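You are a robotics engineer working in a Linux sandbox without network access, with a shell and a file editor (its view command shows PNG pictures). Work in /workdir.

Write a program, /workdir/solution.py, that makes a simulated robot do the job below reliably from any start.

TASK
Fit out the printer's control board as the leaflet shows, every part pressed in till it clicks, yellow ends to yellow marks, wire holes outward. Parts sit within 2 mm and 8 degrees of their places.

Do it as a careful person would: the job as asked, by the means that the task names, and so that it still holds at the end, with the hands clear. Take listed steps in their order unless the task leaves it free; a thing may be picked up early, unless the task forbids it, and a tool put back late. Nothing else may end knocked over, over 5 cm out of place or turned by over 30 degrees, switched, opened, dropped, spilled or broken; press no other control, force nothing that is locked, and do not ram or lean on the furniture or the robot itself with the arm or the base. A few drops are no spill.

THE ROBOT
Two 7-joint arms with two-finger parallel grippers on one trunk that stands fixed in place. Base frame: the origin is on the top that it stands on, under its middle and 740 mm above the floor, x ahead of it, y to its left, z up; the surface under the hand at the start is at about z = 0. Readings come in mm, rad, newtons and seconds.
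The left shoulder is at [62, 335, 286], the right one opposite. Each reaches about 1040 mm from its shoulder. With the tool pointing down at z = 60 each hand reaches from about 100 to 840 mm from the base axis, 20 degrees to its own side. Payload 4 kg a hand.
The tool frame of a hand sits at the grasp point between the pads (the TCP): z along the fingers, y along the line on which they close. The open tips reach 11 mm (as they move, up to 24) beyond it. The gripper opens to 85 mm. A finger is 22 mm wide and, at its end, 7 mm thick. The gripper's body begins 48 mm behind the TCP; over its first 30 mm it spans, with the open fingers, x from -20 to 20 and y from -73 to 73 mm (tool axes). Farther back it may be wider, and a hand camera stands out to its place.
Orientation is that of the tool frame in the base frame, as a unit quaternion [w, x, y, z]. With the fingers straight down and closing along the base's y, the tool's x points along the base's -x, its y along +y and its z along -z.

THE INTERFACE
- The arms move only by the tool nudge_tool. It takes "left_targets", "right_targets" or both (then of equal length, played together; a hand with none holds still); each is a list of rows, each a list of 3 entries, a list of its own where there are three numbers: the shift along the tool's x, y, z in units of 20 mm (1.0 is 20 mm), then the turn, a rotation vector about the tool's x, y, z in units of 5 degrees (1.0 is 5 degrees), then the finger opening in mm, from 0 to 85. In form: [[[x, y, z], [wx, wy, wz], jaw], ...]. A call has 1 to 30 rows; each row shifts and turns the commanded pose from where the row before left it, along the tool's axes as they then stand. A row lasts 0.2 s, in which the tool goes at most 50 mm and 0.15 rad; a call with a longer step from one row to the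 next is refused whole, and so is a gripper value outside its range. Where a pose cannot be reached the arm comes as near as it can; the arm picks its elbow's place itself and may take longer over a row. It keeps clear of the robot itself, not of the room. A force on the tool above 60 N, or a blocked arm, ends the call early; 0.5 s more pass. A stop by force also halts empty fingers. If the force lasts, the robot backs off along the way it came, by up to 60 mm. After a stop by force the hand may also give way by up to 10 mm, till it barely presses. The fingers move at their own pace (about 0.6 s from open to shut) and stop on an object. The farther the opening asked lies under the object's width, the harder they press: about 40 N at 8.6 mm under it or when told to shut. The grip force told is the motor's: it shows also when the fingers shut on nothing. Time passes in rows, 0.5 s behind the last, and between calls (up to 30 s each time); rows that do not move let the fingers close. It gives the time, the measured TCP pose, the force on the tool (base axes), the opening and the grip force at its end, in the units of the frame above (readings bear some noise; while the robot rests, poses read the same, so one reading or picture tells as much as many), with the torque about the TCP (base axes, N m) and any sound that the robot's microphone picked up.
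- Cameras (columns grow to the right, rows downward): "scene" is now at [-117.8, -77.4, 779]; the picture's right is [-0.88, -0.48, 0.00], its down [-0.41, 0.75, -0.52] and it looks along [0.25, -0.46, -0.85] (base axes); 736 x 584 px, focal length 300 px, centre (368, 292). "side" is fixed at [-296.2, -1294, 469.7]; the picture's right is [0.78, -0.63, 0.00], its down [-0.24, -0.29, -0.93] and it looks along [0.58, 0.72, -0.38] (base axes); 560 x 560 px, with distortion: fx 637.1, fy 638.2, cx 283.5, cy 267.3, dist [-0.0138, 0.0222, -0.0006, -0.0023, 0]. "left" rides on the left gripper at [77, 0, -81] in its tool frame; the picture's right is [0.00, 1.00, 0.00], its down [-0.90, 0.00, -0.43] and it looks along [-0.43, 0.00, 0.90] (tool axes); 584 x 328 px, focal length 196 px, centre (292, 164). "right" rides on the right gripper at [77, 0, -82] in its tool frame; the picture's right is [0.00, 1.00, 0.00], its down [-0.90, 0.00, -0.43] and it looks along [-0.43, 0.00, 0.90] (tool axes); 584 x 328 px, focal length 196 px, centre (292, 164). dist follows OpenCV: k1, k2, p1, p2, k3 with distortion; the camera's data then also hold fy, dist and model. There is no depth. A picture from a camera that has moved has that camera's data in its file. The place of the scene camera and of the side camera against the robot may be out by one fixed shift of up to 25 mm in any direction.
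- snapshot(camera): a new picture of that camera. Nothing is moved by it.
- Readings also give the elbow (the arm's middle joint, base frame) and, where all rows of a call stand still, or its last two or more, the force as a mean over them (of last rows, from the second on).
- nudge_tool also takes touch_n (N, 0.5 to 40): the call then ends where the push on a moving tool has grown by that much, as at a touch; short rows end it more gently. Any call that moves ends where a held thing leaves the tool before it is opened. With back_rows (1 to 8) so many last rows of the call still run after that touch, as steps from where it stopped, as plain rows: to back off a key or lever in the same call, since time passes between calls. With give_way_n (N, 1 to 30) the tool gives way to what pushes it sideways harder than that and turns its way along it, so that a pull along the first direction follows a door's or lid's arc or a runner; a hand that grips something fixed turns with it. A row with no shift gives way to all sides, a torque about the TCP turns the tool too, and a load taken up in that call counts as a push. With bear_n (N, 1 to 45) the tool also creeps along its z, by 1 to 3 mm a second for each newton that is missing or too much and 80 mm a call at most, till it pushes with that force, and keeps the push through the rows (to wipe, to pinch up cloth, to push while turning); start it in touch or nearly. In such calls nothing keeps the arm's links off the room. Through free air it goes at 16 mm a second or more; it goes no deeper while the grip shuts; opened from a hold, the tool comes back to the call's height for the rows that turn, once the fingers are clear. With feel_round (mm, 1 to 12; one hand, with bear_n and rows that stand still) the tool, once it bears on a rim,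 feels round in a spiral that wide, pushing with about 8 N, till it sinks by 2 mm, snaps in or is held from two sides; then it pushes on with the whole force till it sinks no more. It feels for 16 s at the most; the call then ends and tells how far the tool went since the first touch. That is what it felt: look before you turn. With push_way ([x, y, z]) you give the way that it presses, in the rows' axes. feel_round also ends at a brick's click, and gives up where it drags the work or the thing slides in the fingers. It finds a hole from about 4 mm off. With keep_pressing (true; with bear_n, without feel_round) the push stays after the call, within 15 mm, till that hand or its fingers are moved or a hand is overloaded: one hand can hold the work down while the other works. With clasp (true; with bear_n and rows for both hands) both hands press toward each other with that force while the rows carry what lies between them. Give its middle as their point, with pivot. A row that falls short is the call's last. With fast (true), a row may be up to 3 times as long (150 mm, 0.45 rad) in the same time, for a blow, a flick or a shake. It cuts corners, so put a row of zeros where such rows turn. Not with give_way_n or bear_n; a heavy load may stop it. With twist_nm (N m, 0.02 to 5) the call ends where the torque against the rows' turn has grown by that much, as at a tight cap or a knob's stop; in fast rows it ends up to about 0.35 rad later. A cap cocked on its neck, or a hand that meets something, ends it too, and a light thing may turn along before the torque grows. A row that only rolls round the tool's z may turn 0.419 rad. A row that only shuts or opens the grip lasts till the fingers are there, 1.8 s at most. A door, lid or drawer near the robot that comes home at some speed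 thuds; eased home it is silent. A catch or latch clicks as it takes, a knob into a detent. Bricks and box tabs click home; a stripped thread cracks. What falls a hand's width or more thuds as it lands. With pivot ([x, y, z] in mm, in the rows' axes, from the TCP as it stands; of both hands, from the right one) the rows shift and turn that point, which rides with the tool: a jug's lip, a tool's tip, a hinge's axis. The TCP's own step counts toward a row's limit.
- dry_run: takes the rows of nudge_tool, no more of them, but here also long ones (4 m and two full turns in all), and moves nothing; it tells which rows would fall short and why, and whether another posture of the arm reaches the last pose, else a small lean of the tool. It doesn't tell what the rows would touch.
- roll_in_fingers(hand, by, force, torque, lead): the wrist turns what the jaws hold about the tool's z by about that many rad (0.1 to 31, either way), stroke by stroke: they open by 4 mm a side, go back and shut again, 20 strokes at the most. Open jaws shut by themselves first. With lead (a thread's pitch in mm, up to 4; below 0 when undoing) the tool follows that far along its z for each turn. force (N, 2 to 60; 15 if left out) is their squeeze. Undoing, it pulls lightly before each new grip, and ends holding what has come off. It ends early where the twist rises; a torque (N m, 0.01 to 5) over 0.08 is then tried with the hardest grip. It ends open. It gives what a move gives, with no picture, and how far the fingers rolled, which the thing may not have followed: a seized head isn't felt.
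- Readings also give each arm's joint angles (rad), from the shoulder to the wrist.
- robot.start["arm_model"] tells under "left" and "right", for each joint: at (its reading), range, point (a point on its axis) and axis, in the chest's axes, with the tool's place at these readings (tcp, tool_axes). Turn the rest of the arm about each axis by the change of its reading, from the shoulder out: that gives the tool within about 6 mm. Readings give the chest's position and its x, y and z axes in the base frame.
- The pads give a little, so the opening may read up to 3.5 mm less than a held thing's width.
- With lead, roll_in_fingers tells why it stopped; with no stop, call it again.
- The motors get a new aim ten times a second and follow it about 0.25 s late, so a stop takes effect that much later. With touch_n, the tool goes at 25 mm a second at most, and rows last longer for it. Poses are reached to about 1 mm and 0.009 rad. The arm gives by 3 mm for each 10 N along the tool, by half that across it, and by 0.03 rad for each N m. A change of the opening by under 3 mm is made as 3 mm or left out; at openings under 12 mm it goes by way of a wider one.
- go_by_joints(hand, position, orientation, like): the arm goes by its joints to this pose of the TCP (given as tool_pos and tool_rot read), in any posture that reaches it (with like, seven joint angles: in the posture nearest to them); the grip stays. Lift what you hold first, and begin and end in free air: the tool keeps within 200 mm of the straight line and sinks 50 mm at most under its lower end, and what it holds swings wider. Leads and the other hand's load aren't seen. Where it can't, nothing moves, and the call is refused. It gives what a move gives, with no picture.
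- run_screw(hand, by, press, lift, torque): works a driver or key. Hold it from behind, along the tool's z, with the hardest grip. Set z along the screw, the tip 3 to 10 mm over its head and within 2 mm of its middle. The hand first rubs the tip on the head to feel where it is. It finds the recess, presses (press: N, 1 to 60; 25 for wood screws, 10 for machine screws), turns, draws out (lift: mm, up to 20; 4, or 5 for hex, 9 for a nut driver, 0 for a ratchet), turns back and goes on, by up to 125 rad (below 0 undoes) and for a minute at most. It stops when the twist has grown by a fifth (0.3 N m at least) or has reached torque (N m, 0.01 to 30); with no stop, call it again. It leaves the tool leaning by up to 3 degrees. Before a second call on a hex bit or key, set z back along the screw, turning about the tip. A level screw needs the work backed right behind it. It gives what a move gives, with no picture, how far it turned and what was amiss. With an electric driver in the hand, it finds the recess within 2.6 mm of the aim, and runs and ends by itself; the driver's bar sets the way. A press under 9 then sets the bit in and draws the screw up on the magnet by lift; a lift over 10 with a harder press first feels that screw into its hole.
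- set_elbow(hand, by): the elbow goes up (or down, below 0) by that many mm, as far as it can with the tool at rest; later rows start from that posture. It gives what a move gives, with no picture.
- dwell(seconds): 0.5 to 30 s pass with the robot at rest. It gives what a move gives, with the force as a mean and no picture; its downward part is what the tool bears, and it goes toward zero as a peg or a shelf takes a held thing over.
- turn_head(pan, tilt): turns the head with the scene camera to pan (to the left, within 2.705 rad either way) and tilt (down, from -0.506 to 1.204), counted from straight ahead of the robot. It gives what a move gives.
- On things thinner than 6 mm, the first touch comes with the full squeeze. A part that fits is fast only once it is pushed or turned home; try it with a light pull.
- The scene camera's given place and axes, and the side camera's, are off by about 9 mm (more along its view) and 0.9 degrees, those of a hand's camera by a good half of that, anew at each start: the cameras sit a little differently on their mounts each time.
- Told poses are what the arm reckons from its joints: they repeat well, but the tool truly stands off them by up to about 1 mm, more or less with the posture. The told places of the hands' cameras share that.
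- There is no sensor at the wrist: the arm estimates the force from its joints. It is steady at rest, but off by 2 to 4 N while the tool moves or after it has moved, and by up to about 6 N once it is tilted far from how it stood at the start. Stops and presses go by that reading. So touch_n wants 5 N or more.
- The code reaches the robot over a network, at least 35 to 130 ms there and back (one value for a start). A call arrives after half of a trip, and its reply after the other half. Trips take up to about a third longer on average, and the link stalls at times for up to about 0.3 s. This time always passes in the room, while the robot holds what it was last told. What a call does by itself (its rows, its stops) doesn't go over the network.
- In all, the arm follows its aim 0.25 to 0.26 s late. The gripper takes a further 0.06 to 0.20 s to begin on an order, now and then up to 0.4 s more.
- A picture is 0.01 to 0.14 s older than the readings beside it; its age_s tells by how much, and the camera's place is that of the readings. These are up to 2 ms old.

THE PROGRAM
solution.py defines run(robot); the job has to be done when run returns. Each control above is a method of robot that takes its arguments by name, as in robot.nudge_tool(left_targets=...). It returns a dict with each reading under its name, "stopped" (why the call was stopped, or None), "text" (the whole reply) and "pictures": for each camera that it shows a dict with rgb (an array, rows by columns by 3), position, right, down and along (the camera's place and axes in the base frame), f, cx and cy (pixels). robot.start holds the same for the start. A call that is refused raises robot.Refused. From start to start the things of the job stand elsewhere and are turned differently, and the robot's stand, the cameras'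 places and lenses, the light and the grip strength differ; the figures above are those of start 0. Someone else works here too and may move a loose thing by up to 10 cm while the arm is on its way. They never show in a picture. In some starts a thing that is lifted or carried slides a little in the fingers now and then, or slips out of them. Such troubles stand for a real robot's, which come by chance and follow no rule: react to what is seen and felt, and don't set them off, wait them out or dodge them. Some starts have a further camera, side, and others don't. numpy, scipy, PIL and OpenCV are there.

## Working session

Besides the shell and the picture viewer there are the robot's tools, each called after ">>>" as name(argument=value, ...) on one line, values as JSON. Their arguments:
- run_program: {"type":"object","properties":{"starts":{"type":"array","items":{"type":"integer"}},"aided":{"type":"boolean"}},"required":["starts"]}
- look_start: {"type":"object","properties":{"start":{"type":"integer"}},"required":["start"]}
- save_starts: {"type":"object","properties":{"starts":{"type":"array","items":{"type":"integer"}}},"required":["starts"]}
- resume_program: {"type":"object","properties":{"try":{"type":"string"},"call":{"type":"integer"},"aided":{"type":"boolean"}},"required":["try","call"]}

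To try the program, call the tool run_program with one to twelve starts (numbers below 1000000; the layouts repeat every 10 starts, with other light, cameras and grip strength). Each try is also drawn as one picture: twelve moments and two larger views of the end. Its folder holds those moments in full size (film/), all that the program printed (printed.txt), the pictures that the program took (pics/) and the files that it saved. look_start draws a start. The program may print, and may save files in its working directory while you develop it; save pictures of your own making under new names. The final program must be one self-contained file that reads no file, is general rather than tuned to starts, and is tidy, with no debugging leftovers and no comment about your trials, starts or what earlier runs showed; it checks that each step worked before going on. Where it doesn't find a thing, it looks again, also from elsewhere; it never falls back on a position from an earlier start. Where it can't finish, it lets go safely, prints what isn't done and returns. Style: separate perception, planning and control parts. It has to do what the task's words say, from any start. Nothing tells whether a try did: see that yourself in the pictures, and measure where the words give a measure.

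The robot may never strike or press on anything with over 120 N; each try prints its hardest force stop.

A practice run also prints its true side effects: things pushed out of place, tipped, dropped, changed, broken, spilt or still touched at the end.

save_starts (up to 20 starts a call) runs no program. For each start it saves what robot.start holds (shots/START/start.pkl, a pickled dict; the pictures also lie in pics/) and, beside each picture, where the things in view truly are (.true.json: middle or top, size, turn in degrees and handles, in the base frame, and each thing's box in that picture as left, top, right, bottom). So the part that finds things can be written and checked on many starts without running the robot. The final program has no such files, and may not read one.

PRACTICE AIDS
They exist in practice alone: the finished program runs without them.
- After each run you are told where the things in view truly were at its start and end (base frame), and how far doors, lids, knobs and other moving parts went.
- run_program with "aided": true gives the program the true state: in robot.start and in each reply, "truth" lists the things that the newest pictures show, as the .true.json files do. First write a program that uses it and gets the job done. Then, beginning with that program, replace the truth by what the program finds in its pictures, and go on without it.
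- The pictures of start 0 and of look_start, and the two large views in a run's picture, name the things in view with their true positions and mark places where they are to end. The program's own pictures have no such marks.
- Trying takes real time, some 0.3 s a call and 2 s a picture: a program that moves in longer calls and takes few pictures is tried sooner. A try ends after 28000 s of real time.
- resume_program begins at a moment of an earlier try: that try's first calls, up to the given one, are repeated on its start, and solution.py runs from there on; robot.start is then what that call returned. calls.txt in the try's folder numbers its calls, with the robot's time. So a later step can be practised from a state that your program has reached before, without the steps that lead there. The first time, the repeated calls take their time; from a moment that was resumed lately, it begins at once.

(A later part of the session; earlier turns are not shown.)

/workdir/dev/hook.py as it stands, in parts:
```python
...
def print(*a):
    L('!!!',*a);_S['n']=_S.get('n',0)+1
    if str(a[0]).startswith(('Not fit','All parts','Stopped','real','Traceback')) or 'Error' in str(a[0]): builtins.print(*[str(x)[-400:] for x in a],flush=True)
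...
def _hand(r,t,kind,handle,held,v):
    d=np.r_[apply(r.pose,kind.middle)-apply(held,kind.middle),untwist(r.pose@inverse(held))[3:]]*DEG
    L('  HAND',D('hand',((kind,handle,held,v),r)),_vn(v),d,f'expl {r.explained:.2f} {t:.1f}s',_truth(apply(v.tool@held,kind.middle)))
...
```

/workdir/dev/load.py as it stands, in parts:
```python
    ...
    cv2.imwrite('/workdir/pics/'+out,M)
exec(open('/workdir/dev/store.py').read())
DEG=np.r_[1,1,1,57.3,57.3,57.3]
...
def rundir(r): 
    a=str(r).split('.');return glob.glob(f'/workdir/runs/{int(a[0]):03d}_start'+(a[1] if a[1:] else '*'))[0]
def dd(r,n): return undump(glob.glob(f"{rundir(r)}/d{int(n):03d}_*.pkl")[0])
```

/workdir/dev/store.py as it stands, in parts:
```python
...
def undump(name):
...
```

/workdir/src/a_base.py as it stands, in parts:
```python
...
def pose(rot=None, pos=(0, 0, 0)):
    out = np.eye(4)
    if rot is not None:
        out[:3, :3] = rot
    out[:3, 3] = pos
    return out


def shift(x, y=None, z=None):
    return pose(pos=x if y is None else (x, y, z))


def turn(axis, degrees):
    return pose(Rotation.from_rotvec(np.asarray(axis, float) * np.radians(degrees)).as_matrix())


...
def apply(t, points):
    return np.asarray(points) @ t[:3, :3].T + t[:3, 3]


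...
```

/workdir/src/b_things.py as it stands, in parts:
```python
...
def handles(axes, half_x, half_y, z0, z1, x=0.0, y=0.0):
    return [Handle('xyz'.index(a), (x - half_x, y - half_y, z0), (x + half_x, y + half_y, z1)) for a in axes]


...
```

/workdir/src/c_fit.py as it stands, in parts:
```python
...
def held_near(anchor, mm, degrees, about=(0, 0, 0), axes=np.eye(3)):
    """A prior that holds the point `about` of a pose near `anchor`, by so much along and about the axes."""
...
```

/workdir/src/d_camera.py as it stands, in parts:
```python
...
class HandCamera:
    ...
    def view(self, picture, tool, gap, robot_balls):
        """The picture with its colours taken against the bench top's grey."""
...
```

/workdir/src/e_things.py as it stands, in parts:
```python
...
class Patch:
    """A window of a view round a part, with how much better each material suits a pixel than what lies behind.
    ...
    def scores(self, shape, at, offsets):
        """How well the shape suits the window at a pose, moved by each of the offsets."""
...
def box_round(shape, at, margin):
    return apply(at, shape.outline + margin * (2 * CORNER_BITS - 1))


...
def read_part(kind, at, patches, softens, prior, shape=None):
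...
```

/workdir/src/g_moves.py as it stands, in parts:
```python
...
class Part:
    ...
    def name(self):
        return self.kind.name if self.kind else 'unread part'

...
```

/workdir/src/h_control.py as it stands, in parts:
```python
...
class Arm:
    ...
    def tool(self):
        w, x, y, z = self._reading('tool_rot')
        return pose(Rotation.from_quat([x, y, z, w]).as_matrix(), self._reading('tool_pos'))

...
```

```bash
cd /workdir; tail -4 src/e_things.py | head -0; grep -n "has_slid" -A22 src/e_things.py | head -40; cat dev/t_hand.py dev/hv.py; for n in 360 578 677 773; do awk -v a=$((n-32)) -v b=$n 'NR>=a && NR<=b' runs/019_start29/log.txt | grep -v "go_by\|  #.* go \|view" | cut -c1-175; echo; done
```

```text
348:    has_slid = slid.cost < 0.66 * kept.cost and slid.explained > 0.6 and not same_pose(kind, slid.pose, at, 1.2, 90)
349:    reading = slid if has_slid else kept
350-    return replace(reading, pose=inverse(view.tool) @ reading.pose)
351-
352-
353-def read_in_seat(kind, goal, views, scenery):
354-    """Readings of a part that should sit in its seat: as it should, and as it may stand instead."""
355-    patches = [Patch(view, box_round(kind.body, goal, 5), scenery) for view in views]
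356-
357-    def read(at, mm, degrees):
358-        return read_part(kind, at, patches, [1.5, 0.6, 0], about_middle(kind, at, mm, degrees), kind.body)
359-    others = [read(goal @ shift(0, 0, up), 2, 10) for up in (0, 4)]
360-    return read(goal, 0.3, 1), others + [read(goal @ turn(EZ, 180), 0.3, 1)] * (not kind.reversible)
# t_hand.py RUNGLOB : read_in_hand regression against the truth
from load import *
import sys,re
rows=[]
for f in sorted(glob.glob(f'/workdir/runs/{sys.argv[1]}_*/d*_hand.pkl')):
    (kind,handle,held,v),R0=undump(f)
    T=pickle.load(open(os.path.dirname(f)+f'/v{v.n:03d}.pkl','rb'))['truth']
    if not T: continue
    c=apply(v.tool@held,kind.middle);t=min(T,key=lambda t:np.linalg.norm(np.array(t['centre'])-c))
    if np.linalg.norm(np.array(t['centre'])-c)>25: continue
    t0=time.time();R=read_in_hand(kind,handle,held,v);dt=time.time()-t0
    def err(p):
        at=v.tool@p;return np.linalg.norm(apply(at,kind.middle)-t['centre']),abs(np.degrees(np.arccos(np.clip(at[2,2],-1,1)))-t['tilt'])
    rows.append((f[14:30].replace('_start','.').replace('/d',':').split('_')[0],kind.name[:7],err(held),err(R0.pose),R0.explained,err(R.pose),R.explained,dt))
A=np.array([[*r[2],*r[3],r[4],*r[5],r[6],r[7]] for r in rows]);print(len(A),'mean',A.mean(0))
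for r in rows:
    if r[5][0]>2.3 or r[5][1]>6 or r[6]<.55 or r[3][1]>8: print(r[0],r[1],'prior %.1f %.0f'%r[2],'old %.1f %.0f'%r[3],'%.2f'%r[4],'new %.1f %.0f'%r[5],'%.2f'%r[6])
# hv.py run.start:n,... -> image | drawn | residual for HAND / CONF dumps, read anew
from load import *
import sys
cs=[];r=None
for s in sys.argv[1].split(','):
    if ':' in s: r,s=s.split(':')
    a,R0=dd(r,s);kind=a[0]
    if isinstance(a[1],Handle): v=a[3];R=read_in_hand(*a);at=v.tool@R.pose;sc=[]
    else: v=a[2];R=confirm(*a);at=R.pose;sc=a[3]
    p=Patch(v,box_round(kind.shape,at,7),sc);cs.append(Comparison(p.view,p.window,[*sc,(kind.shape,at)],true_colours=True));print(r,s,v.n,round(R0.explained,2),round(R.explained,2))
show(cs,'m.png',cols=int(sys.argv[2]),size=int(sys.argv[3]))
    #257 605 nu3 r [  23.2 -491.7   21.9] F [ 1.1 -1.   2.9] g 13.2    grip<_take
    #258 606 nu5 r [  23.9 -491.7   67.3] F [ 0.3 -0.8  2.8] g 13.2    _lift<_take
    #259 608 nu2 r [  24.1 -491.5  117.6] F [ 1.  -0.7  2.3] g 13.2    _check_hold<_insert
  HAND d039_hand 56 [ 0.9 -0.3  2.1  0.3 -8.5 -0.4] expl 0.91 0.2s TRUE stepper driver d[2.3 3.2 0.1] yaw-125.0 tilt5
    #266 626 nu5 r [ 283.  -195.8   97.8] F [-0.9  0.6  1.5] g 13.2    _aim<_insert
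  BOARD 57 [ 0.1 -0.4  0.5  0.1  0.  -0.1] 0.2s
    #268 628 nu4 r [ 282.8 -195.6   81.4] F [-1.3  0.3  1.9] g 13.2 {'touch_n': 11}   feel_along<_aim
  BOARD 58 [ 0.2 -0.5  0.2  0.   0.  -0.1] 0.3s
    #270 629 nu1 r [ 284.  -195.9   79.2] F [-1.1  0.5  1.5] g 13.2 {'touch_n': 11}   feel_along<_aim
    #271 630 nu1 r [ 282.9 -195.4   76.9] F [-1.6  0.9  1.2] g 13.2 {'touch_n': 11}   _aim<_insert
    #272 630 nu1 r [ 284.1 -195.4   76. ] F [-1.5  1.   0.7] g 13.2 {'touch_n': 11}   _aim<_insert
   depth -1.6 at [ 0.7  0.3  7.6  0.  -0.1 -0.1]
    #273 632 nu4 r [ 282.6 -195.1   71.8] F [-4.2  1.3 15.8] g 12.8 {'bear_n': 15.0}   press<press
  PRESS [-1.5  0.3 -4.2] 0.4deg None None
   depth 2.5 at [-0.9  0.4  3.5 -0.3  0.1 -0.2]
   depth 2.5 at [-0.9  0.4  3.5 -0.3  0.1 -0.2]
    #274 633 nu4 r [ 282.1 -197.8   68.7] F [-2.2 -3.  33.7] g 12.8 {'bear_n': 34.0}   press<press
  PRESS [-0.5 -2.7 -3.1] 0.6deg None None
    #275 634 nu1 r [ 283.  -196.9   62.7] F [-1.   0.5 11.2] g 12.8   {'heard': 'snap'} ease<_insert
    #276 635 nu1 r [ 283.  -196.9   62.7] F [-1.7  1.2  9.4] g 12.8    ease<_insert
    #277 636 nu1 r [ 283.  -196.9   62.7] F [-1.7  1.2  9.4] g 12.8    ease<_insert
    #278 637 nu5 r [ 282.4 -196.2   92.8] F [0.  0.  0.3] g 12.8   {'heard': 'pop'} draw_back<_insert
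    #279 638 nu1 r [ 283.  -196.2  133.5] F [-1.   0.8  1.5] g 12.8    _lay_down<_put_back
!!! Z2: the stepper driver did not click in

  BOARD 91 [-0.1 -1.3  0.8  0.1  0.  -0.2] 0.3s
    #439 983 nu4 r [ 282.9 -191.    75.3] F [-2.  -0.2  1.9] g 13.2 {'touch_n': 11}   feel_along<_aim
  BOARD 92 [ 0.2 -1.   0.5  0.1 -0.1 -0.1] 0.3s
    #441 984 nu1 r [ 283.1 -191.    73.4] F [-2.2  0.1  1.8] g 13.2 {'touch_n': 11}   feel_along<_aim
    #442 985 nu1 r [ 283.  -191.    72.5] F [-2.1  0.4  1.4] g 13.2 {'touch_n': 11}   _aim<_insert
    #443 986 nu1 r [ 282.8 -190.8   70.3] F [-1.6 -0.7  1.5] g 13.2 {'touch_n': 11}   _aim<_insert
   depth -1.6 at [-0.   0.2  7.6 -0.  -0.3  0.1]
    #444 988 nu4 r [ 283.3 -191.2   66.9] F [ 1.2  0.  14.6] g 13.2 {'bear_n': 15.0}   press<press
  PRESS [ 0.5 -0.4 -3.4] 0.4deg None None
   depth 1.7 at [ 0.5 -0.4  4.3 -0.5 -0.4  0.1]
    #445 1003 nu4 r [ 283.2 -190.6   61.3] F [-2.2  1.2  2.1] g 13.2 {'bear_n': 18.0, 'feel_round': 2.0} stopped in row 4 (right hand): it sank and bears again, or is held fro
  PRESS [-0.1  0.6 -5.6] 2.5deg None stopped in row 4 (right hand): it sank and bears again, or is held from two sides; the commanded pose is now the measured one
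   depth 8.1 at [ 0.1  1.4 -2.1  1.9 -0.2 -0.5]
    #446 1004 nu4 r [ 283.2 -190.1   60.7] F [-1.9 -0.5 34.5] g 13.2 {'bear_n': 34.0}   press<press
  PRESS [ 0.   0.5 -0.6] 1.1deg None None
    #447 1005 nu1 r [ 283.3 -190.2   60.7] F [-1.6  0.1 27.3] g 13.2    ease<_insert
    #448 1006 nu1 r [ 283.3 -190.3   60.7] F [-1.6 -0.2 22.1] g 13.2    ease<_insert
    #449 1006 nu1 r [ 283.3 -190.4   60.8] F [-3.5  0.3 16.8] g 13.2    ease<_insert
    #450 1008 nu4 r [ 283.6 -190.2   88.5] F [-0.9  0.4  1.7] g 13.2    draw_back<_insert
    #451 1009 nu1 r [ 282.9 -190.7   92.2] F [-1.   0.5  0.9] g 13.2    draw_back<_insert
    #452 1010 nu1 r [ 282.4 -190.8  131.9] F [-1.   0.   0.1] g 13.2    _lay_down<_put_back
    #455 1020 nu2 r [371.4 -47.9  48.8] F [-1.9 -0.6  2.3] g 12.8    _lay_down<_put_back
  HAND d062_hand 93 [-0.4 -0.1 -0.2  0.1 -2.4 -0.2] expl 0.89 0.2s TRUE stepper driver d[-0.5  5.4  0.8] yaw-169.0 tilt90
    #457 1023 nu9 r [371.5 -47.8  24. ] F [-1.3  0.3  2.7] g 12.8 {'touch_n': 10}   feel_along<_lower
    #458 1024 nu2 r [371.5 -47.8  23.9] F [-1.2  0.3  2.8] g 24.8    open_to<_release
    #459 1026 nu5 r [364.7 -22.2  46.4] F [-0.7  0.   1.5] g 24.8    draw_back<_release
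  CONF d063_conf 94 [ 0.3 -0.3 -0. ] 0.8deg expl 0.80 TRUE stepper driver d[-0.5  4.1 -0.3] yaw-75.0 tilt100
!!! Z2: the stepper driver did not click in

  BOARD 105 [ 0.3 -1.1  0.6  0.   0.1 -0. ] 0.4s
    #518 1137 nu4 r [ 283.7 -162.7   77.8] F [-1.8  0.3  1.5] g 12.8 {'touch_n': 11}   feel_along<_aim
  BOARD 106 [ 0.2 -1.1  0.3  0.   0.  -0.2] 0.5s
    #520 1138 nu1 r [ 283.5 -162.9   76.1] F [-2.2 -0.2  0.8] g 12.8 {'touch_n': 11}   feel_along<_aim
    #521 1139 nu1 r [ 283.7 -162.7   75. ] F [-1.7 -0.1  1.8] g 12.8 {'touch_n': 11}   _aim<_insert
    #522 1140 nu1 r [ 283.7 -162.6   72.7] F [-2.  -0.4  1.3] g 12.8 {'touch_n': 11}   _aim<_insert
   depth -1.4 at [0.4 0.1 7.4 0.2 0.1 0.3]
    #523 1142 nu4 r [ 282.1 -162.4   69.4] F [-3.1 -0.3 14.8] g 12.8 {'bear_n': 15.0}   press<press
  PRESS [-1.6  0.2 -3.3] 0.4deg None None
   depth 1.8 at [-1.2  0.1  4.2 -0.2  0.2  0.2]
   depth 1.8 at [-1.2  0.1  4.2 -0.2  0.2  0.2]
    #524 1143 nu4 r [ 282.3 -162.6   65.4] F [-3.4 -0.2 32.5] g 12.8 {'bear_n': 34.0}   press<press
  PRESS [ 0.2 -0.2 -4. ] 1.0deg None None
    #525 1144 nu1 r [ 282.3 -161.9   65.5] F [-2.3  1.3 25.6] g 12.8    ease<_insert
    #526 1144 nu1 r [ 282.4 -162.    65.6] F [-4.4  1.6 20.8] g 12.8    ease<_insert
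    #527 1145 nu1 r [ 282.4 -162.    65.6] F [-4.2  1.6 18.2] g 12.8    ease<_insert
    #528 1147 nu4 r [ 282.9 -162.8   92. ] F [-2.   0.6  0.7] g 12.8    draw_back<_insert
    #529 1147 nu1 r [ 281.9 -161.4   98.1] F [-1.7 -0.1  0.7] g 12.8    draw_back<_insert
    #530 1148 nu1 r [ 281.8 -161.8  128.2] F [-2.3  0.2  0.6] g 12.8    _lay_down<_put_back
    #534 1161 nu2 r [ 345.6 -354.8   47.3] F [ 1.  -0.8  0.6] g 12.8    _lay_down<_put_back
  HAND d074_hand 107 [-1.4  0.2 -3.6  0.1  2.8 -0. ] expl 0.91 0.3s TRUE stepper driver d[-4.4 -7.2 -1.2] yaw57.0 tilt101
    #536 1164 nu9 r [ 345.9 -354.7   23. ] F [ 0.7 -0.9  6. ] g 12.8 {'touch_n': 10}   feel_along<_lower
    #537 1166 nu2 r [ 345.8 -354.7   23. ] F [1.  0.  0.5] g 24.8    open_to<_release
    #538 1167 nu5 r [ 331.1 -379.3   39. ] F [ 1.6 -0.2  0.4] g 24.8    draw_back<_release
  CONF d075_conf 108 [1.1 1.8 0. ] 0.5deg expl 0.73 TRUE stepper driver d[-2.1 -2.8 -0.3] yaw59.0 tilt100
!!! Z1: the stepper driver did not click in

  HAND d084_hand 120 [ 0.1  0.2  0.2 -0.  -0.3  0.1] expl 0.90 0.2s TRUE stepper driver d[-0.   3.2  1.7] yaw-90.0 tilt20
    #595 1285 nu3 r [ 283.7 -158.8   91.8] F [-1.2  1.7  2. ] g 12.8    _aim<_insert
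  BOARD 121 [ 0.  -1.3  0.8  0.   0.  -0.1] 0.4s
    #597 1287 nu4 r [ 283.4 -160.3   76. ] F [-1.4  0.8  1.7] g 12.8 {'touch_n': 11}   feel_along<_aim
  BOARD 122 [ 0.1 -1.2  0.5  0.  -0.  -0.1] 0.2s
    #599 1288 nu1 r [ 283.5 -160.4   73.1] F [-1.4  0.2  2.1] g 12.8 {'touch_n': 11}   feel_along<_aim
    #600 1289 nu1 r [ 282.9 -160.5   71.7] F [-1.4  0.3  2.4] g 12.8 {'touch_n': 11}   _aim<_insert
    #601 1290 nu1 r [ 283.  -160.5   69.5] F [-1.1  0.5  2.1] g 12.8 {'touch_n': 11}   _aim<_insert
   depth -1.3 at [ 0.2 -0.4  7.3 -0.  -0.1  0.4]
    #602 1291 nu4 r [ 282.3 -160.2   66.2] F [-1.4 -0.4 13.4] g 12.8 {'bear_n': 15.0}   press<press
  PRESS [-0.7  0.3 -3.3] 0.4deg None None
   depth 1.9 at [-0.5 -0.3  4.1 -0.4 -0.1  0.3]
   depth 1.9 at [-0.5 -0.3  4.1 -0.4 -0.1  0.3]
    #603 1292 nu4 r [ 282.4 -160.5   64.7] F [-0.9 -1.4 33.5] g 12.8 {'bear_n': 34.0}   press<press
  PRESS [ 0.1 -0.3 -1.5] 0.8deg None None
    #604 1293 nu1 r [ 283.  -159.    59.1] F [-0.5  2.  10.3] g 12.8   {'heard': 'snap'} ease<_insert
    #605 1294 nu1 r [ 283.  -159.    59.1] F [-1.1  2.1  9.3] g 12.8    ease<_insert
    #606 1295 nu1 r [ 283.  -159.    59.1] F [-1.2  2.   9.4] g 12.8    ease<_insert
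    #607 1296 nu4 r [ 282.7 -159.6   89.2] F [-2.1  1.   1.9] g 13.2   {'heard': 'pop'} draw_back<_insert
    #608 1297 nu1 r [ 282.4 -160.2  128.7] F [-2.1  0.6  1.7] g 13.2    _lay_down<_put_back
    #611 1311 nu2 r [ 345.9 -354.    49.2] F [ 0.5 -0.3  1. ] g 12.8    _lay_down<_put_back
  HAND d085_hand 123 [-0.2  0.1 -0.2  0.   0.3  0. ] expl 0.90 0.2s TRUE stepper driver d[-2.  -3.3 -1.8] yaw60.0 tilt96
    #613 1314 nu9 r [ 345.5 -353.8   27.3] F [ 0.2 -0.8  7.5] g 12.8 {'touch_n': 10}   feel_along<_lower
    #614 1316 nu2 r [ 345.4 -354.    27.3] F [1.  0.2 0.7] g 24.8    open_to<_release
    #615 1317 nu5 r [ 332.5 -376.4   46.4] F [1.4 0.2 0.4] g 24.8    draw_back<_release
  CONF d086_conf 124 [0.6 1.1 0. ] 0.3deg expl 0.82 TRUE stepper driver d[-2.7 -3.5 -0.3] yaw60.0 tilt100
!!! Z1: the stepper driver did not click in
```

```bash
cd /workdir/dev; grep -h "HAND d0\(39\|61\|73\|84\)" ../runs/019_start29/log.txt; python3 hv.py 19.29:39,61,73,84 2 270; cat > /tmp/t.py <<'EOF'
import sys;sys.path.insert(0,'/workdir/dev')
from load import *
for n in (39,61,73,84):
    (kind,handle,held,view),R0=dd('19.29',n)
    at, axes = view.tool @ held, view.tool[:3, :3];pivot = apply(at, handle.middle)
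    patch = Patch(replace(view, dim=0.4), box_round(kind.shape, at, 7), core=[apply(at, kind.hull)])
    T=pickle.load(open(rundir('19.29')+f'/v{view.n:03d}.pkl','rb'))['truth'];c=apply(at,kind.middle);t=min(T,key=lambda t:np.linalg.norm(np.array(t['centre'])-c))
    print(n,'true tilt',t['tilt'],'true off in tool',(t['centre']-c)@axes,'pad',apply(held,handle.middle),'held z',held[:3,2])
    for deg in range(-30,31,6):
        turned = shift(pivot) @ turn(axes[:, 1], deg) @ shift(-pivot) @ at
        slides = np.arange(-10, 10.1, 0.5)[:, None] * (axes @ (0.45, 0, 0.9))
        st=shift(slides[patch.scores(kind.shape, turned, slides).argmax()]) @ turned
        r=read_part(kind, st, [patch], [1.3, 0.6, 0], held_near(st, (3, 0.4, 3), (0.7, .3, 0.7), handle.middle, axes))
        print('  ',deg,round(r.cost),round(r.explained,2),(apply(r.pose,kind.middle)-c)@axes,'tilt %.0f'%np.degrees(np.arccos(r.pose[2,2])))
EOF
python3 /tmp/t.py
```

```text
  HAND d039_hand 56 [ 0.9 -0.3  2.1  0.3 -8.5 -0.4] expl 0.91 0.2s TRUE stepper driver d[2.3 3.2 0.1] yaw-125.0 tilt5
  HAND d061_hand 90 [ 0.2  0.4 -0.1 -0.2 -1.2  0.3] expl 0.84 0.3s TRUE stepper driver d[0.1 3.1 1.8] yaw-89.0 tilt9
  HAND d073_hand 104 [ 1.3  0.   1.1 -0.1  0.7  0.2] expl 0.83 0.2s TRUE stepper driver d[-0.   2.9 -1.1] yaw-90.0 tilt16
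  HAND d084_hand 120 [ 0.1  0.2  0.2 -0.  -0.3  0.1] expl 0.90 0.2s TRUE stepper driver d[-0.   3.2  1.7] yaw-90.0 tilt20
19.29 39 56 0.91 0.91
19.29 61 90 0.84 0.84
19.29 73 104 0.83 0.83
19.29 84 120 0.9 0.9
39 true tilt 5 true off in tool [ 3.6   0.06 -1.52] pad [-4.27  0.   26.62] held z [-0.59 -0.   -0.81]
   -30 251 0.91 [-1.11 -0.23  3.61] tilt 15
   -24 256 0.91 [-1.11 -0.3   4.21] tilt 9
   -18 245 0.92 [-0.42 -0.34  3.56] tilt 3
   -12 244 0.92 [ 0.54 -0.35  2.42] tilt 3
   -6 259 0.9 [ 1.23 -0.29  1.79] tilt 9
   0 308 0.86 [ 2.23 -0.3   0.36] tilt 15
   6 370 0.81 [ 1.33 -0.1   0.84] tilt 21
   12 434 0.75 [-0.36 -0.02  1.52] tilt 27
   18 461 0.73 [-0.55 -0.07  2.45] tilt 33
   24 432 0.75 [ 1.52 -0.03  0.86] tilt 39
   30 400 0.78 [ 3.27 -0.16 -0.59] tilt 45
61 true tilt 9 true off in tool [ 2.23  0.12 -2.79] pad [-3.34  0.   27.4 ] held z [-0.69 -0.   -0.72]
   -30 321 0.85 [-3.44  0.13  3.89] tilt 7
   -24 309 0.88 [-3.11  0.15  3.51] tilt 1
   -18 298 0.89 [-2.    0.29  2.41] tilt 5
   -12 296 0.89 [-0.3   0.3   0.63] tilt 11
   -6 298 0.89 [ 1.81  0.32 -1.89] tilt 17
   0 327 0.86 [ 4.08  0.32 -4.64] tilt 23
   6 384 0.78 [-0.27  0.33 -1.04] tilt 29
   12 389 0.77 [ 1.33  0.37 -2.05] tilt 35
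   18 366 0.8 [ 5.48  0.28 -5.54] tilt 41
   24 358 0.81 [ 3.84  0.26 -3.64] tilt 47
   30 360 0.81 [ 1.75  0.19 -1.52] tilt 53
73 true tilt 16 true off in tool [ 3.11 -0.02  0.03] pad [-4.17 -0.   27.02] held z [-0.59 -0.   -0.81]
   -30 434 0.83 [-1.88 -0.09  5.77] tilt 14
   -24 434 0.82 [-1.5  -0.06  5.77] tilt 8
   -18 433 0.82 [-0.75 -0.01  5.03] tilt 2
   -12 435 0.82 [ 0.1  -0.02  4.29] tilt 4
   -6 420 0.84 [-0.72  0.03  5.01] tilt 10
   0 402 0.87 [-0.48  0.03  4.43] tilt 16
   6 396 0.88 [1.67 0.04 1.74] tilt 22
   12 421 0.84 [ 4.8   0.12 -1.96] tilt 27
   18 441 0.81 [ 7.01  0.25 -4.21] tilt 33
   24 433 0.82 [ 5.57  0.09 -2.21] tilt 40
   30 439 0.81 [ 3.74 -0.02  0.15] tilt 45
84 true tilt 20 true off in tool [ 2.35 -0.02 -2.7 ] pad [-3.62  0.   27.62] held z [-0.7   0.   -0.72]
   -30 278 0.84 [-4.03  0.04  6.04] tilt 7
   -24 274 0.85 [-3.86  0.09  6.02] tilt 1
   -18 270 0.85 [-1.92  0.09  3.77] tilt 5
   -12 274 0.85 [-0.93  0.12  2.51] tilt 11
   -6 248 0.89 [-1.95  0.17  2.72] tilt 17
   0 241 0.9 [0.06 0.2  0.28] tilt 23
   6 248 0.89 [ 1.95  0.18 -1.41] tilt 29
   12 260 0.87 [ 3.08  0.17 -1.89] tilt 35
   18 264 0.86 [1.2  0.08 0.37] tilt 41
   24 289 0.83 [0.01 0.12 1.63] tilt 47
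   30 305 0.8 [-0.01  0.08  1.89] tilt 53
```

View /workdir/pics/m.png

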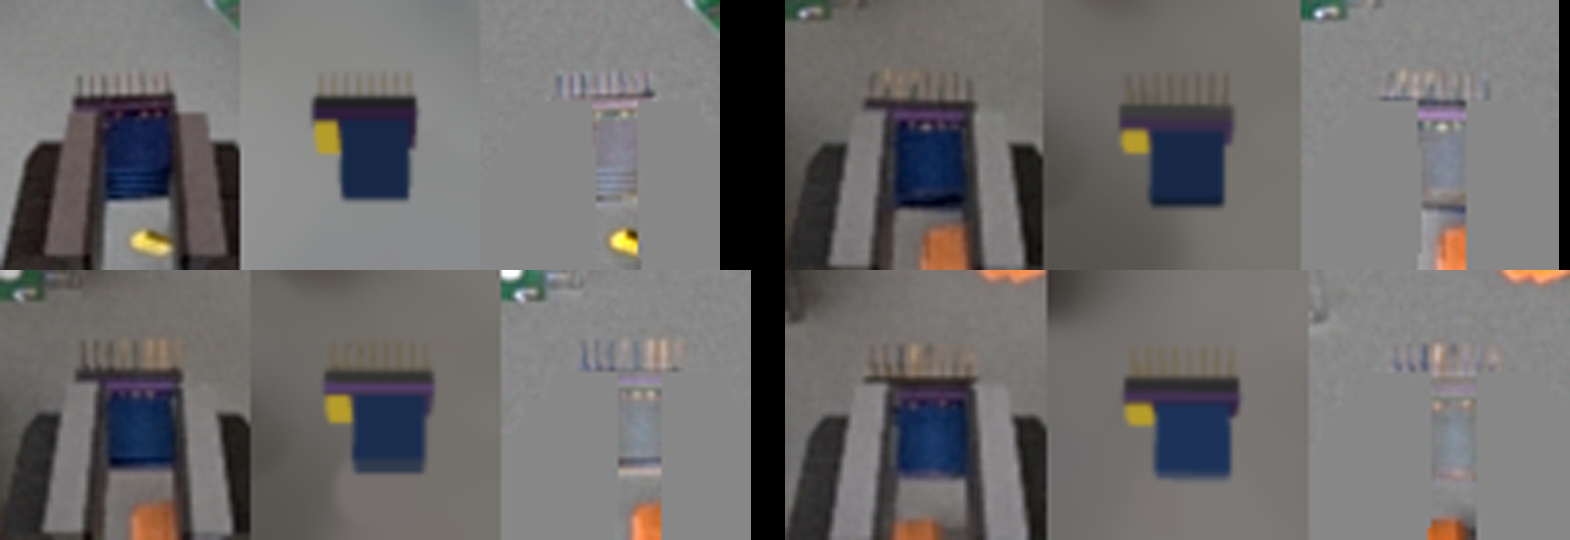

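```bash
cd /workdir/dev; cat > /tmp/t.py <<'EOF'
import sys;sys.path.insert(0,'/workdir/dev')
from load import *
import collections
G=collections.defaultdict(list)
for f in sorted(glob.glob(f'/workdir/runs/019_*/d*_hand.pkl')):
    (kind,handle,held,v),R0=undump(f)
    T=pickle.load(open(os.path.dirname(f)+f'/v{v.n:03d}.pkl','rb'))['truth']
    c=apply(v.tool@held,kind.middle);t=min(T,key=lambda t:np.linalg.norm(np.array(t['centre'])-c))
    if np.linalg.norm(np.array(t['centre'])-c)>25: continue
    ax=v.tool[:3,:3];e=(t['centre']-c)@ax;e2=(t['centre']-apply(v.tool@R0.pose,kind.middle))@ax
    tl=np.degrees(np.arctan2(-held[0,2],-held[2,2]))
    if kind in(STEPPER,EXTRUDER): print(f[23:25],f[27:30],v.hand[0],'h',kind.handles.index(handle),'lean %4.0f'%tl,'pad',apply(held,handle.middle)[[0,2]].round(1),'prior',e.round(1),'read',e2.round(1),'dtilt %.0f'%(t['tilt']-np.degrees(np.arccos((v.tool@held)[2,2])))) if np.linalg.norm(e2)>2.0 else 0
    G[kind.name[-6:],int(round(tl/25))*25].append(np.r_[e,e2])
for k,a in sorted(G.items()): a=np.array(a);print(k,len(a),np.median(a,0).round(1),a.std(0).round(1))
EOF
python3 /tmp/t.py;  awk 'NR>=498 && NR<=546' ../runs/019_start29/log.txt | grep -v "  #.* go \|view" | cut -c1-195
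```

```text
21 011 l h 0 lean   41 pad [-3.9 27.9] prior [-1.8 -1.8 -2.6] read [ 0.1 -2.1 -1.5] dtilt -2
22 052 l h 0 lean  -68 pad [-6.4 28.5] prior [-1.3  1.3  1.3] read [-1.6  1.2  1.1] dtilt -0
24 048 r h 0 lean   40 pad [-6.4 26.6] prior [ 1.4  0.  -1. ] read [ 1.7 -0.6 -0.9] dtilt 1
25 031 r h 2 lean -152 pad [-5.4 21.3] prior [-3.8 -0.3  1.4] read [-2.8 -0.   1.9] dtilt 1
25 036 r h 0 lean   36 pad [-4.2 26.5] prior [-1.  -0.3  2.7] read [-1.6  0.   1.8] dtilt -0
27 026 r h 3 lean  168 pad [ 0.  20.5] prior [-2.1  0.7 -0.5] read [-1.9  0.8 -0.5] dtilt -1
27 031 r h 2 lean -152 pad [-5.5 20.1] prior [-2.3  0.4  1.7] read [-2.1  0.4  1.5] dtilt 1
27 066 r h 0 lean   40 pad [-5.1 27.2] prior [ 1.8  1.5 -0.6] read [ 2.3  1.1 -0.3] dtilt 3
28 030 r h 3 lean -152 pad [-2.8 19.4] prior [-2.2 -0.6  2.2] read [-2.  -0.7  1.9] dtilt 2
29 022 r h 3 lean  -64 pad [-3.8 23.3] prior [-4.1  0.3 -0.4] read [-3.7  0.2 -0.3] dtilt 1
29 028 r h 1 lean  -12 pad [ 0.5 22.2] prior [-1.5  0.5 -0.8] read [-1.8  0.3 -1.2] dtilt 1
29 032 r h 2 lean -164 pad [-4.5 20.9] prior [-1.3 -0.1 -2.3] read [-2.4 -0.3 -3. ] dtilt 0
29 039 r h 0 lean   36 pad [-4.3 26.6] prior [ 3.6  0.1 -1.5] read [ 2.7  0.4 -3.7] dtilt -10
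29 061 r h 0 lean   44 pad [-3.3 27.4] prior [ 2.2  0.1 -2.8] read [ 2.  -0.2 -2.7] dtilt -14
29 062 r h 0 lean   43 pad [-3.1 27.3] prior [-2.3 -1.  -4.9] read [-1.9 -1.  -4.7] dtilt -9
29 068 r h 2 lean  120 pad [ 0.1 21.8] prior [ 1.2 -0.2 -3. ] read [ 1.6 -0.4 -2.9] dtilt 0
29 073 r h 0 lean   36 pad [-4.2 27. ] prior [ 3.1 -0.   0. ] read [ 1.9 -0.1 -1.1] dtilt 0
29 074 r h 0 lean   37 pad [-3.  28.2] prior [-4.8 -0.2 -7. ] read [-3.4 -0.4 -3.5] dtilt 0
29 084 r h 0 lean   44 pad [-3.6 27.6] prior [ 2.4 -0.  -2.7] read [ 2.3 -0.2 -2.9] dtilt -3
29 085 r h 0 lean   44 pad [-3.5 27.8] prior [-3.6 -0.1 -2.2] read [-3.4 -0.2 -2. ] dtilt -4
(' block', -150) 1 [ 0.2  0.2 -0.7  0.1  0.5 -0.6] [0. 0. 0. 0. 0. 0.]
(' block', -125) 1 [ 0.1 -0.2 -0.9  1.  -0.3 -0.4] [0. 0. 0. 0. 0. 0.]
(' block', -100) 7 [ 0.7  0.1 -0.3  0.3 -0.  -0.5] [0.8 0.4 0.6 0.5 0.5 0.7]
(' block', -75) 12 [-0.2 -0.  -0.4 -0.5 -0.1 -0.7] [1.2 0.3 1.2 1.3 0.3 1.6]
(' block', -50) 8 [-0.6  0.   0.4 -0.5  0.1  0.1] [0.5 0.3 0.9 0.4 0.3 0.6]
(' block', 25) 4 [-0.1 -0.1 -0.7 -0.1 -0.  -0.3] [0.6 0.3 1.7 0.8 0.4 1.1]
(' block', 50) 17 [ 0.  -0.2 -0.3  0.2 -0.1 -0.6] [0.7 0.4 0.5 0.5 0.4 0.3]
(' block', 100) 4 [ 0.3  0.1 -0.3 -0.1 -0.1 -0.4] [0.6 0.3 0.2 0.5 0.4 0.4]
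(' block', 125) 1 [ 1.5 -0.1  1.9  0.6 -0.   1.4] [0. 0. 0. 0. 0. 0.]
('A fuse', -150) 1 [ 0.1 -0.3 -0.8  0.  -0.5 -0.9] [0. 0. 0. 0. 0. 0.]
('A fuse', -100) 3 [-0.1 -0.3  0.2 -0.1 -0.  -0.3] [0.6 0.2 0.4 0.2 0.3 0.1]
('A fuse', -50) 2 [ 0.1 -0.2  0.  -0.1 -0.2 -0.3] [0.5 0.8 0.6 0.4 0.7 0.8]
('A fuse', 25) 21 [ 0.4 -0.  -0.1  0.4 -0.1 -0.1] [0.7 0.4 0.8 0.8 0.4 0.6]
('A fuse', 50) 6 [ 0.3  0.2 -0.9  0.5  0.2 -0.8] [1.2 0.3 0.4 1.  0.4 0.5]
('A fuse', 75) 1 [0.2 0.6 0.4 0.2 0.4 0.1] [0. 0. 0. 0. 0. 0.]
('A fuse', 100) 11 [ 0.1 -0.3 -0.1  0.3 -0.3 -0.3] [0.7 0.5 0.4 0.6 0.5 0.9]
('bridge', -75) 5 [ 0.5  0.2 -0.8  0.5  0.2 -1.5] [0.8 0.2 0.5 0.6 0.2 0.4]
('bridge', -50) 2 [ 1.4 -0.4 -1.3  0.9 -0.5 -1.4] [0.  0.3 0.4 0.3 0.4 0.3]
('bridge', -25) 1 [ 0.6 -0.4 -0.9  1.2 -0.2 -1.5] [0. 0. 0. 0. 0. 0.]
('bridge', 100) 2 [ 0.3  0.3  0.5  0.4  0.5 -0.5] [0.6 0.4 0.7 0.3 0.8 0.1]
('driver', -175) 4 [-0.5 -0.1 -0.1 -0.4 -0.3 -0.3] [0.7 0.4 1.  1.  0.4 1.2]
('driver', -150) 9 [-0.3 -0.2 -0.3 -0.5 -0.  -0.1] [1.3 0.3 1.1 1.1 0.3 1.2]
('driver', -100) 6 [ 0.3  0.  -0.8  0.2  0.1 -1.1] [0.5 0.4 0.5 0.3 0.5 0.5]
('driver', -75) 10 [-0.2 -0.1 -0.4 -0.1 -0.1 -0.3] [1.3 0.5 0.7 1.3 0.5 0.6]
('driver', -50) 2 [ 0.2 -0.1 -0.6  0.3 -0.1 -0.6] [0.3 0.5 0.4 0.  0.4 0.4]
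('driver', -25) 1 [ 0.2  0.8 -0.8  0.1  0.8 -1. ] [0. 0. 0. 0. 0. 0.]
('driver', 0) 10 [-0.6 -0.  -0.4 -0.6  0.1 -0.5] [0.5 0.3 0.8 0.6 0.3 0.6]
('driver', 25) 25 [ 0.1  0.1  0.3 -0.2  0.  -0.3] [1.5 0.5 1.6 1.1 0.5 1.1]
('driver', 50) 21 [ 0.7  0.  -0.2  0.2 -0.2 -0.5] [1.4 0.8 1.4 1.3 0.8 1.2]
('driver', 100) 9 [-0.3  0.2 -0.6 -0.2  0.  -0.7] [0.9 0.3 0.5 0.5 0.3 0.6]
('driver', 125) 3 [ 1.2 -0.1  0.5  1.  -0.4 -0.1] [1.3 0.2 1.8 1.3 0.5 1.5]
('driver', 150) 5 [ 0.   0.1 -0.6  0.3 -0.1 -0.5] [0.7 0.3 1.2 0.6 0.3 0.9]
('driver', 175) 1 [-2.1  0.7 -0.5 -1.9  0.8 -0.5] [0. 0. 0. 0. 0. 0.]
('module', -50) 3 [-2.1 -0.1  2.8 -1.7 -0.1  2.5] [1.2 0.3 1.3 0.9 0.3 1.2]
('module', -25) 3 [ 0.1 -0.2 -1.1  0.1 -0.3 -0.9] [1.4 0.2 1.6 1.3 0.2 1.3]
('module', 0) 6 [-0.2 -0.  -0.2 -0.2  0.  -0.4] [1.2 0.5 1.  0.7 0.5 0.8]
('module', 25) 2 [-1.3 -0.  -1.9 -0.9  0.  -1.9] [1.6 0.1 1.7 1.1 0.1 1.4]
('relay', -75) 1 [-1.8 -0.3 -1.8 -3.  -0.3 -3.1] [0. 0. 0. 0. 0. 0.]
('relay', -50) 5 [ 0.4 -0.3 -0.2  0.4 -0.1 -0.9] [0.4 0.2 0.5 0.3 0.3 0.5]
('relay', 25) 7 [-0.4 -0.2 -0.1  0.2  0.   0.4] [0.7 0.5 0.5 0.6 0.5 0.7]
('relay', 50) 6 [-0.1  0.1 -0.1  0.1  0.2  0. ] [0.3 0.4 0.3 0.4 0.4 0.2]
  REC d052_rec [81, 82, 83]  [336.  -83.    7.2] up [-0.   1.  -0.2] [('stepper ', 0.59, 6037), ('stepper ', 0.49, 6870), ('stepper ', 0.49, 8529)] 4.4s TRUE stepper driver d[ 0.  -0.  -0.2] yaw-
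 MOVE d053_plan Z2 stepper driver [336.  -83.    7.2] right h2 tilt 0>0 cost 8.2 [3.8 3.8] [381.3 -72.8] 2.3s pad [ 6.2  0.  19.5]
    #402 920 nu2 r [ 392.2 -178.9   55.1] F [-0.7  0.4  0.7] g 32.4    open_to<_reach
    #403 920 nu2 r [ 392.6 -179.   115. ] F [ 0.3 -0.3 -0.1] g 32.4    _reach<carry_out
    #406 924 nu2 r [338.9 -81.8  63. ] F [-1.   0.1  0.7] g 32.4    _reach<carry_out
  CONF d054_conf 84 [-0.5  0.1  0. ] 0.4deg expl 0.44 TRUE stepper driver d[ 0.5 -0.1 -0.2] yaw-161.0 tilt100
    #408 927 nu7 r [338.6 -81.6  27. ] F [ 0.5  1.3 -0.9] g 32.4 {'touch_n': 11}   feel_along<_get_round
  CONF d055_conf 85 [-0.9 -0.3 -0. ] 0.3deg expl 0.47 TRUE stepper driver d[ 1.4  0.3 -0.2] yaw-161.0 tilt100
    #410 928 nu1 r [337.3 -82.5  27. ] F [ 0.2  1.2 -0.6] g 32.4 {'touch_n': 10}   _take<carry_out
    #411 929 nu3 r [338.  -81.9  27.5] F [ 0.1  1.5 -0.7] g 20.4    grip<_take
   WAYUP [5.  0.  1.5] 0.0s
    #412 930 nu1 r [343.3 -81.7  28.7] F [-0.6  1.3 -0.4] g 20.4    _lift<_take
    #413 932 nu5 r [343.7 -81.6  73.6] F [ 0.9 -0.8 -0.7] g 20.4    _lift<_take
    #414 933 nu2 r [343.3 -81.5 124. ] F [-0.3  0.5 -0.6] g 20.4    _lay_down<_bring
    #417 949 nu2 r [378.6 -64.5  52.6] F [-1.6  1.   0.9] g 20.4    _lay_down<_bring
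  HAND d056_hand 86 [ 1.   0.2  1.1 -0.   1.1 -0.2] expl 0.85 0.3s TRUE stepper driver d[ 0.4 -0.9 -0.3] yaw-77.0 tilt100
    #419 952 nu9 r [379.2 -65.3  28.1] F [-0.5  0.   0. ] g 20.4 {'touch_n': 10}   feel_along<_lower
    #420 953 nu2 r [379.2 -65.3  28. ] F [-0.5  0.1  0.1] g 32.4    open_to<_release
    #421 954 nu5 r [379.9 -65.   63.7] F [-0.7  0.2 -0.7] g 32.4    draw_back<_release
  CONF d057_conf 87 [ 0.5 -0.5 -0. ] 0.3deg expl 0.60 TRUE stepper driver d[-0.3  1.6 -0.3] yaw-75.0 tilt100
 MOVE d058_plan Z2 stepper driver [380.3 -69.6   7.3] right h0 tilt 56>44 cost 3.4 [2.6 3.8] SEAT 0.1s pad [-3.   0.  27.3]
    #423 956 nu2 r [379.7 -65.1  63.4] F [-0.7  0.1 -0.5] g 25.2    open_to<_reach
    #424 957 nu2 r [379.1 -65.1 113.9] F [-0.4  0.  -0.7] g 25.2    _reach<carry_out
    #427 962 nu2 r [364.2 -18.8  45.6] F [-1.7  0.   2.1] g 25.2    _reach<carry_out
  CONF d059_conf 88 [ 0.4 -2.1  0. ] 0.1deg expl 0.75 TRUE stepper driver d[-0.7  3.7 -0.3] yaw-75.0 tilt100
    #429 965 nu7 r [371.9 -47.4  24.5] F [-1.1  0.8  3.1] g 25.2 {'touch_n': 11}   feel_along<_get_round
  CONF d060_conf 89 [-0.3 -0.2  0. ] 0.0deg expl 0.81 TRUE stepper driver d[-0.4  3.9 -0.3] yaw-75.0 tilt100
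    #431 966 nu3 r [371.7 -47.2  24.5] F [-1.1  0.9  3.3] g 13.2    grip<_take
    #432 968 nu5 r [371.  -47.7  70. ] F [-2.6 -0.3  1.5] g 13.2    _lift<_take
    #433 969 nu2 r [371.1 -48.2 119.5] F [-1.5  0.   2.3] g 13.2    _check_hold<_insert
  HAND d061_hand 90 [ 0.2  0.4 -0.1 -0.2 -1.2  0.3] expl 0.84 0.3s TRUE stepper driver d[0.1 3.1 1.8] yaw-89.0 tilt9
    #437 982 nu3 r [ 283.2 -190.3   91.8] F [-1.2 -0.3  1.3] g 13.2    _aim<_insert
  BOARD 91 [-0.1 -1.3  0.8  0.1  0.  -0.2] 0.3s
```

```bash
cd /workdir/dev; grep -h "CAL" ../runs/019_start2[0-9]/log.txt | cut -c1-150; python3 hv.py 19.29:55,57,59,60,75,86 2 230
```

```text
  CAL d001_cal [-0.8  2.1  3.7  0.  -0.3  0.2] board [ 245.1 -479.9   25.6    0.     0.1    0.2] 0.45 9.6s
  CAL d002_cal [-0.8  2.2  3.8  0.1 -0.3  0.2] board [ 245.1 -479.9   25.6    0.     0.1    0.2] 0.45 7.9s
  CAL d012_cal [ 0.6  6.9 -6.2  0.5 -0.2  0.1] board [ 245.  -480.2   25.6    0.     0.     0.3] 0.45 9.3s
  CAL d013_cal [ 0.5  6.8 -6.2  0.4 -0.2  0.2] board [ 245.1 -480.2   25.6    0.     0.     0.2] 0.45 5.7s
  CAL d001_cal [ 0.   1.7 -1.7 -0.2 -0.2 -0.3] board [ 195.5 -530.    25.6    0.     0.1   -0.3] 0.8 10.5s
  CAL d002_cal [ 0.   1.7 -1.7 -0.2 -0.2 -0.3] board [ 195.5 -530.    25.6    0.     0.1   -0.3] 0.8 8.5s
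  CAL d006_cal [1.3 0.3 5.5 0.4 0.  0.7] board [ 195.2 -529.9   25.6    0.     0.    -0.1] 0.45 9.2s
  CAL d007_cal [1.3 0.2 5.5 0.3 0.  0.8] board [ 195.2 -529.9   25.6    0.    -0.    -0.1] 0.45 6.0s
  CAL d001_cal [-1.3 -4.3 12.9  0.  -0.7  0.6] board [ 244.8 -280.5   25.6   -0.1   -0.    -0.3] 0.8 9.4s
  CAL d002_cal [-2.  -4.3 13.  -0.  -0.4  0.3] board [ 245.1 -280.2   25.6    0.     0.1    0.1] 0.8 7.4s
  CAL d016_cal [-0.9 -1.7  5.6 -0.1  0.4  0.3] board [ 245.8 -280.6   25.6   -0.     0.1    0.2] 0.45 12.5s
  CAL d017_cal [-0.9 -1.7  5.7 -0.1  0.4  0.3] board [ 245.8 -280.7   25.6   -0.     0.1    0.1] 0.45 9.2s
  CAL d001_cal [ 5.8 -0.7  5.   0.1  0.1  0.3] board [ 244.9 -180.1   25.6    0.1    0.1    0. ] 0.45 8.9s
  CAL d002_cal [ 5.6 -0.7  5.1  0.1  0.2  0.2] board [ 245.  -180.1   25.6    0.     0.1    0.2] 0.45 7.1s
  CAL d023_cal [ -2.9   4.9 -12.4   0.4   0.8   0.1] board [ 244.7 -180.2   25.7    0.     0.1    0. ] 0.45 13.2s
  CAL d024_cal [ -3.    4.9 -12.3   0.4   0.8   0.2] board [ 244.7 -180.2   25.7    0.     0.    -0. ] 0.45 7.8s
  CAL d001_cal [ 1.7 -3.1 -5.9 -0.1 -0.1 -0.2] board [ 245.2 -180.    25.6    0.     0.     0.2] 0.6 8.6s
  CAL d002_cal [ 1.8 -3.1 -5.9 -0.1 -0.1 -0.2] board [ 245.3 -180.1   25.6    0.1    0.1    0.2] 0.6 7.6s
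  CAL d092_cal [-1.8  2.4 -0.7 -0.2 -0.2  0.1] board [ 244.7 -180.8   25.6   -0.1   -0.1    0. ] 0.8 17.3s
  CAL d093_cal [-1.8  2.4 -0.7 -0.2 -0.2  0.1] board [ 244.7 -180.8   25.6   -0.1   -0.1    0. ] 0.8 14.0s
  CAL d001_cal [-2.   2.7  3.2 -0.  -0.5 -0. ] board [ 195.4 -529.9   25.6    0.     0.1   -0.2] 0.6 11.8s
  CAL d002_cal [-2.   2.8  3.2  0.  -0.5 -0. ] board [ 195.4 -529.9   25.6    0.     0.    -0.2] 0.6 8.2s
  CAL d006_cal [ 4.4 -3.6  1.5  0.2  0.3  0.3] board [ 195.4 -530.    25.6    0.     0.    -0.1] 1.0 8.9s
  CAL d007_cal [ 4.1 -3.5  1.4  0.2  0.4  0.3] board [ 195.4 -530.    25.6    0.     0.    -0.1] 1.0 6.9s
  CAL d001_cal [-6.  -0.8  8.  -0.1 -0.3 -0.1] board [ 195.1 -529.9   25.6    0.     0.     0.2] 0.6 12.9s
  CAL d002_cal [-6.5 -0.7  8.5 -0.  -0.3  0.1] board [ 195.1 -529.8   25.6   -0.     0.1    0.1] 0.6 9.0s
  CAL d023_cal [ 5.1  0.  -7.9 -0.4  0.   0.2] board [ 195.3 -530.3   25.6   -0.     0.    -0. ] 0.6 11.4s
  CAL d024_cal [ 5.1 -0.1 -7.9 -0.4  0.   0.2] board [ 195.3 -530.4   25.6    0.     0.    -0. ] 0.6 8.2s
  CAL d001_cal [-1.5 -5.   2.1 -0.1  0.5 -0.2] board [ 244.2 -181.1   25.7   -0.     0.1   -0.1] 0.6 9.8s
  CAL d002_cal [-1.5 -5.   2.1 -0.1  0.5 -0.1] board [ 244.2 -181.1   25.7   -0.     0.1   -0.1] 0.6 8.5s
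  CAL d008_cal [-7.   1.2  3.5 -0.1 -0.2 -0.2] board [ 244.7 -180.2   25.6   -0.     0.1   -0.1] 0.45 10.0s
  CAL d009_cal [-7.   1.3  3.6 -0.  -0.2 -0.2] board [ 244.8 -180.2   25.6   -0.     0.1   -0.1] 0.45 7.7s
  CAL d001_cal [-1.2 -1.4 -7.  -0.  -0.   0.4] board [ 245.  -179.6   25.6    0.1    0.1    0.3] 0.8 9.2s
  CAL d002_cal [-1.2 -1.4 -7.   0.  -0.   0.4] board [ 245.  -179.6   25.6    0.1    0.1    0.3] 0.8 7.6s
  CAL d033_cal [ 3.3 -0.5 -0.8  0.2  0.3 -0.1] board [ 245.  -179.6   25.6    0.     0.1    0. ] 0.45 12.6s
  CAL d034_cal [ 3.3 -0.5 -0.7  0.2  0.3 -0. ] board [ 245.  -179.6   25.6    0.     0.1   -0. ] 0.45 9.9s
  CAL d001_cal [  1.4  -9.  -12.6   0.4  -0.1  -0.2] board [ 245.1 -180.8   25.7   -0.     0.1    0.1] 0.6 10.2s
  CAL d002_cal [  1.3  -9.1 -12.6   0.4  -0.1  -0.2] board [ 245.1 -180.8   25.7   -0.     0.1    0.1] 0.6 7.7s
  CAL d044_cal [-1.9  3.2  4.9 -0.3 -0.6  0.2] board [ 245.4 -180.2   25.7   -0.     0.1   -0. ] 0.8 12.9s
  CAL d045_cal [-1.8  3.2  4.9 -0.3 -0.6  0.2] board [ 245.4 -180.2   25.7   -0.     0.1   -0. ] 0.8 8.5s
19.29 55 85 0.47 0.47
19.29 57 87 0.6 0.6
19.29 59 88 0.75 0.75
19.29 60 89 0.81 0.81
19.29 75 108 0.73 0.73
19.29 86 124 0.82 0.82
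```

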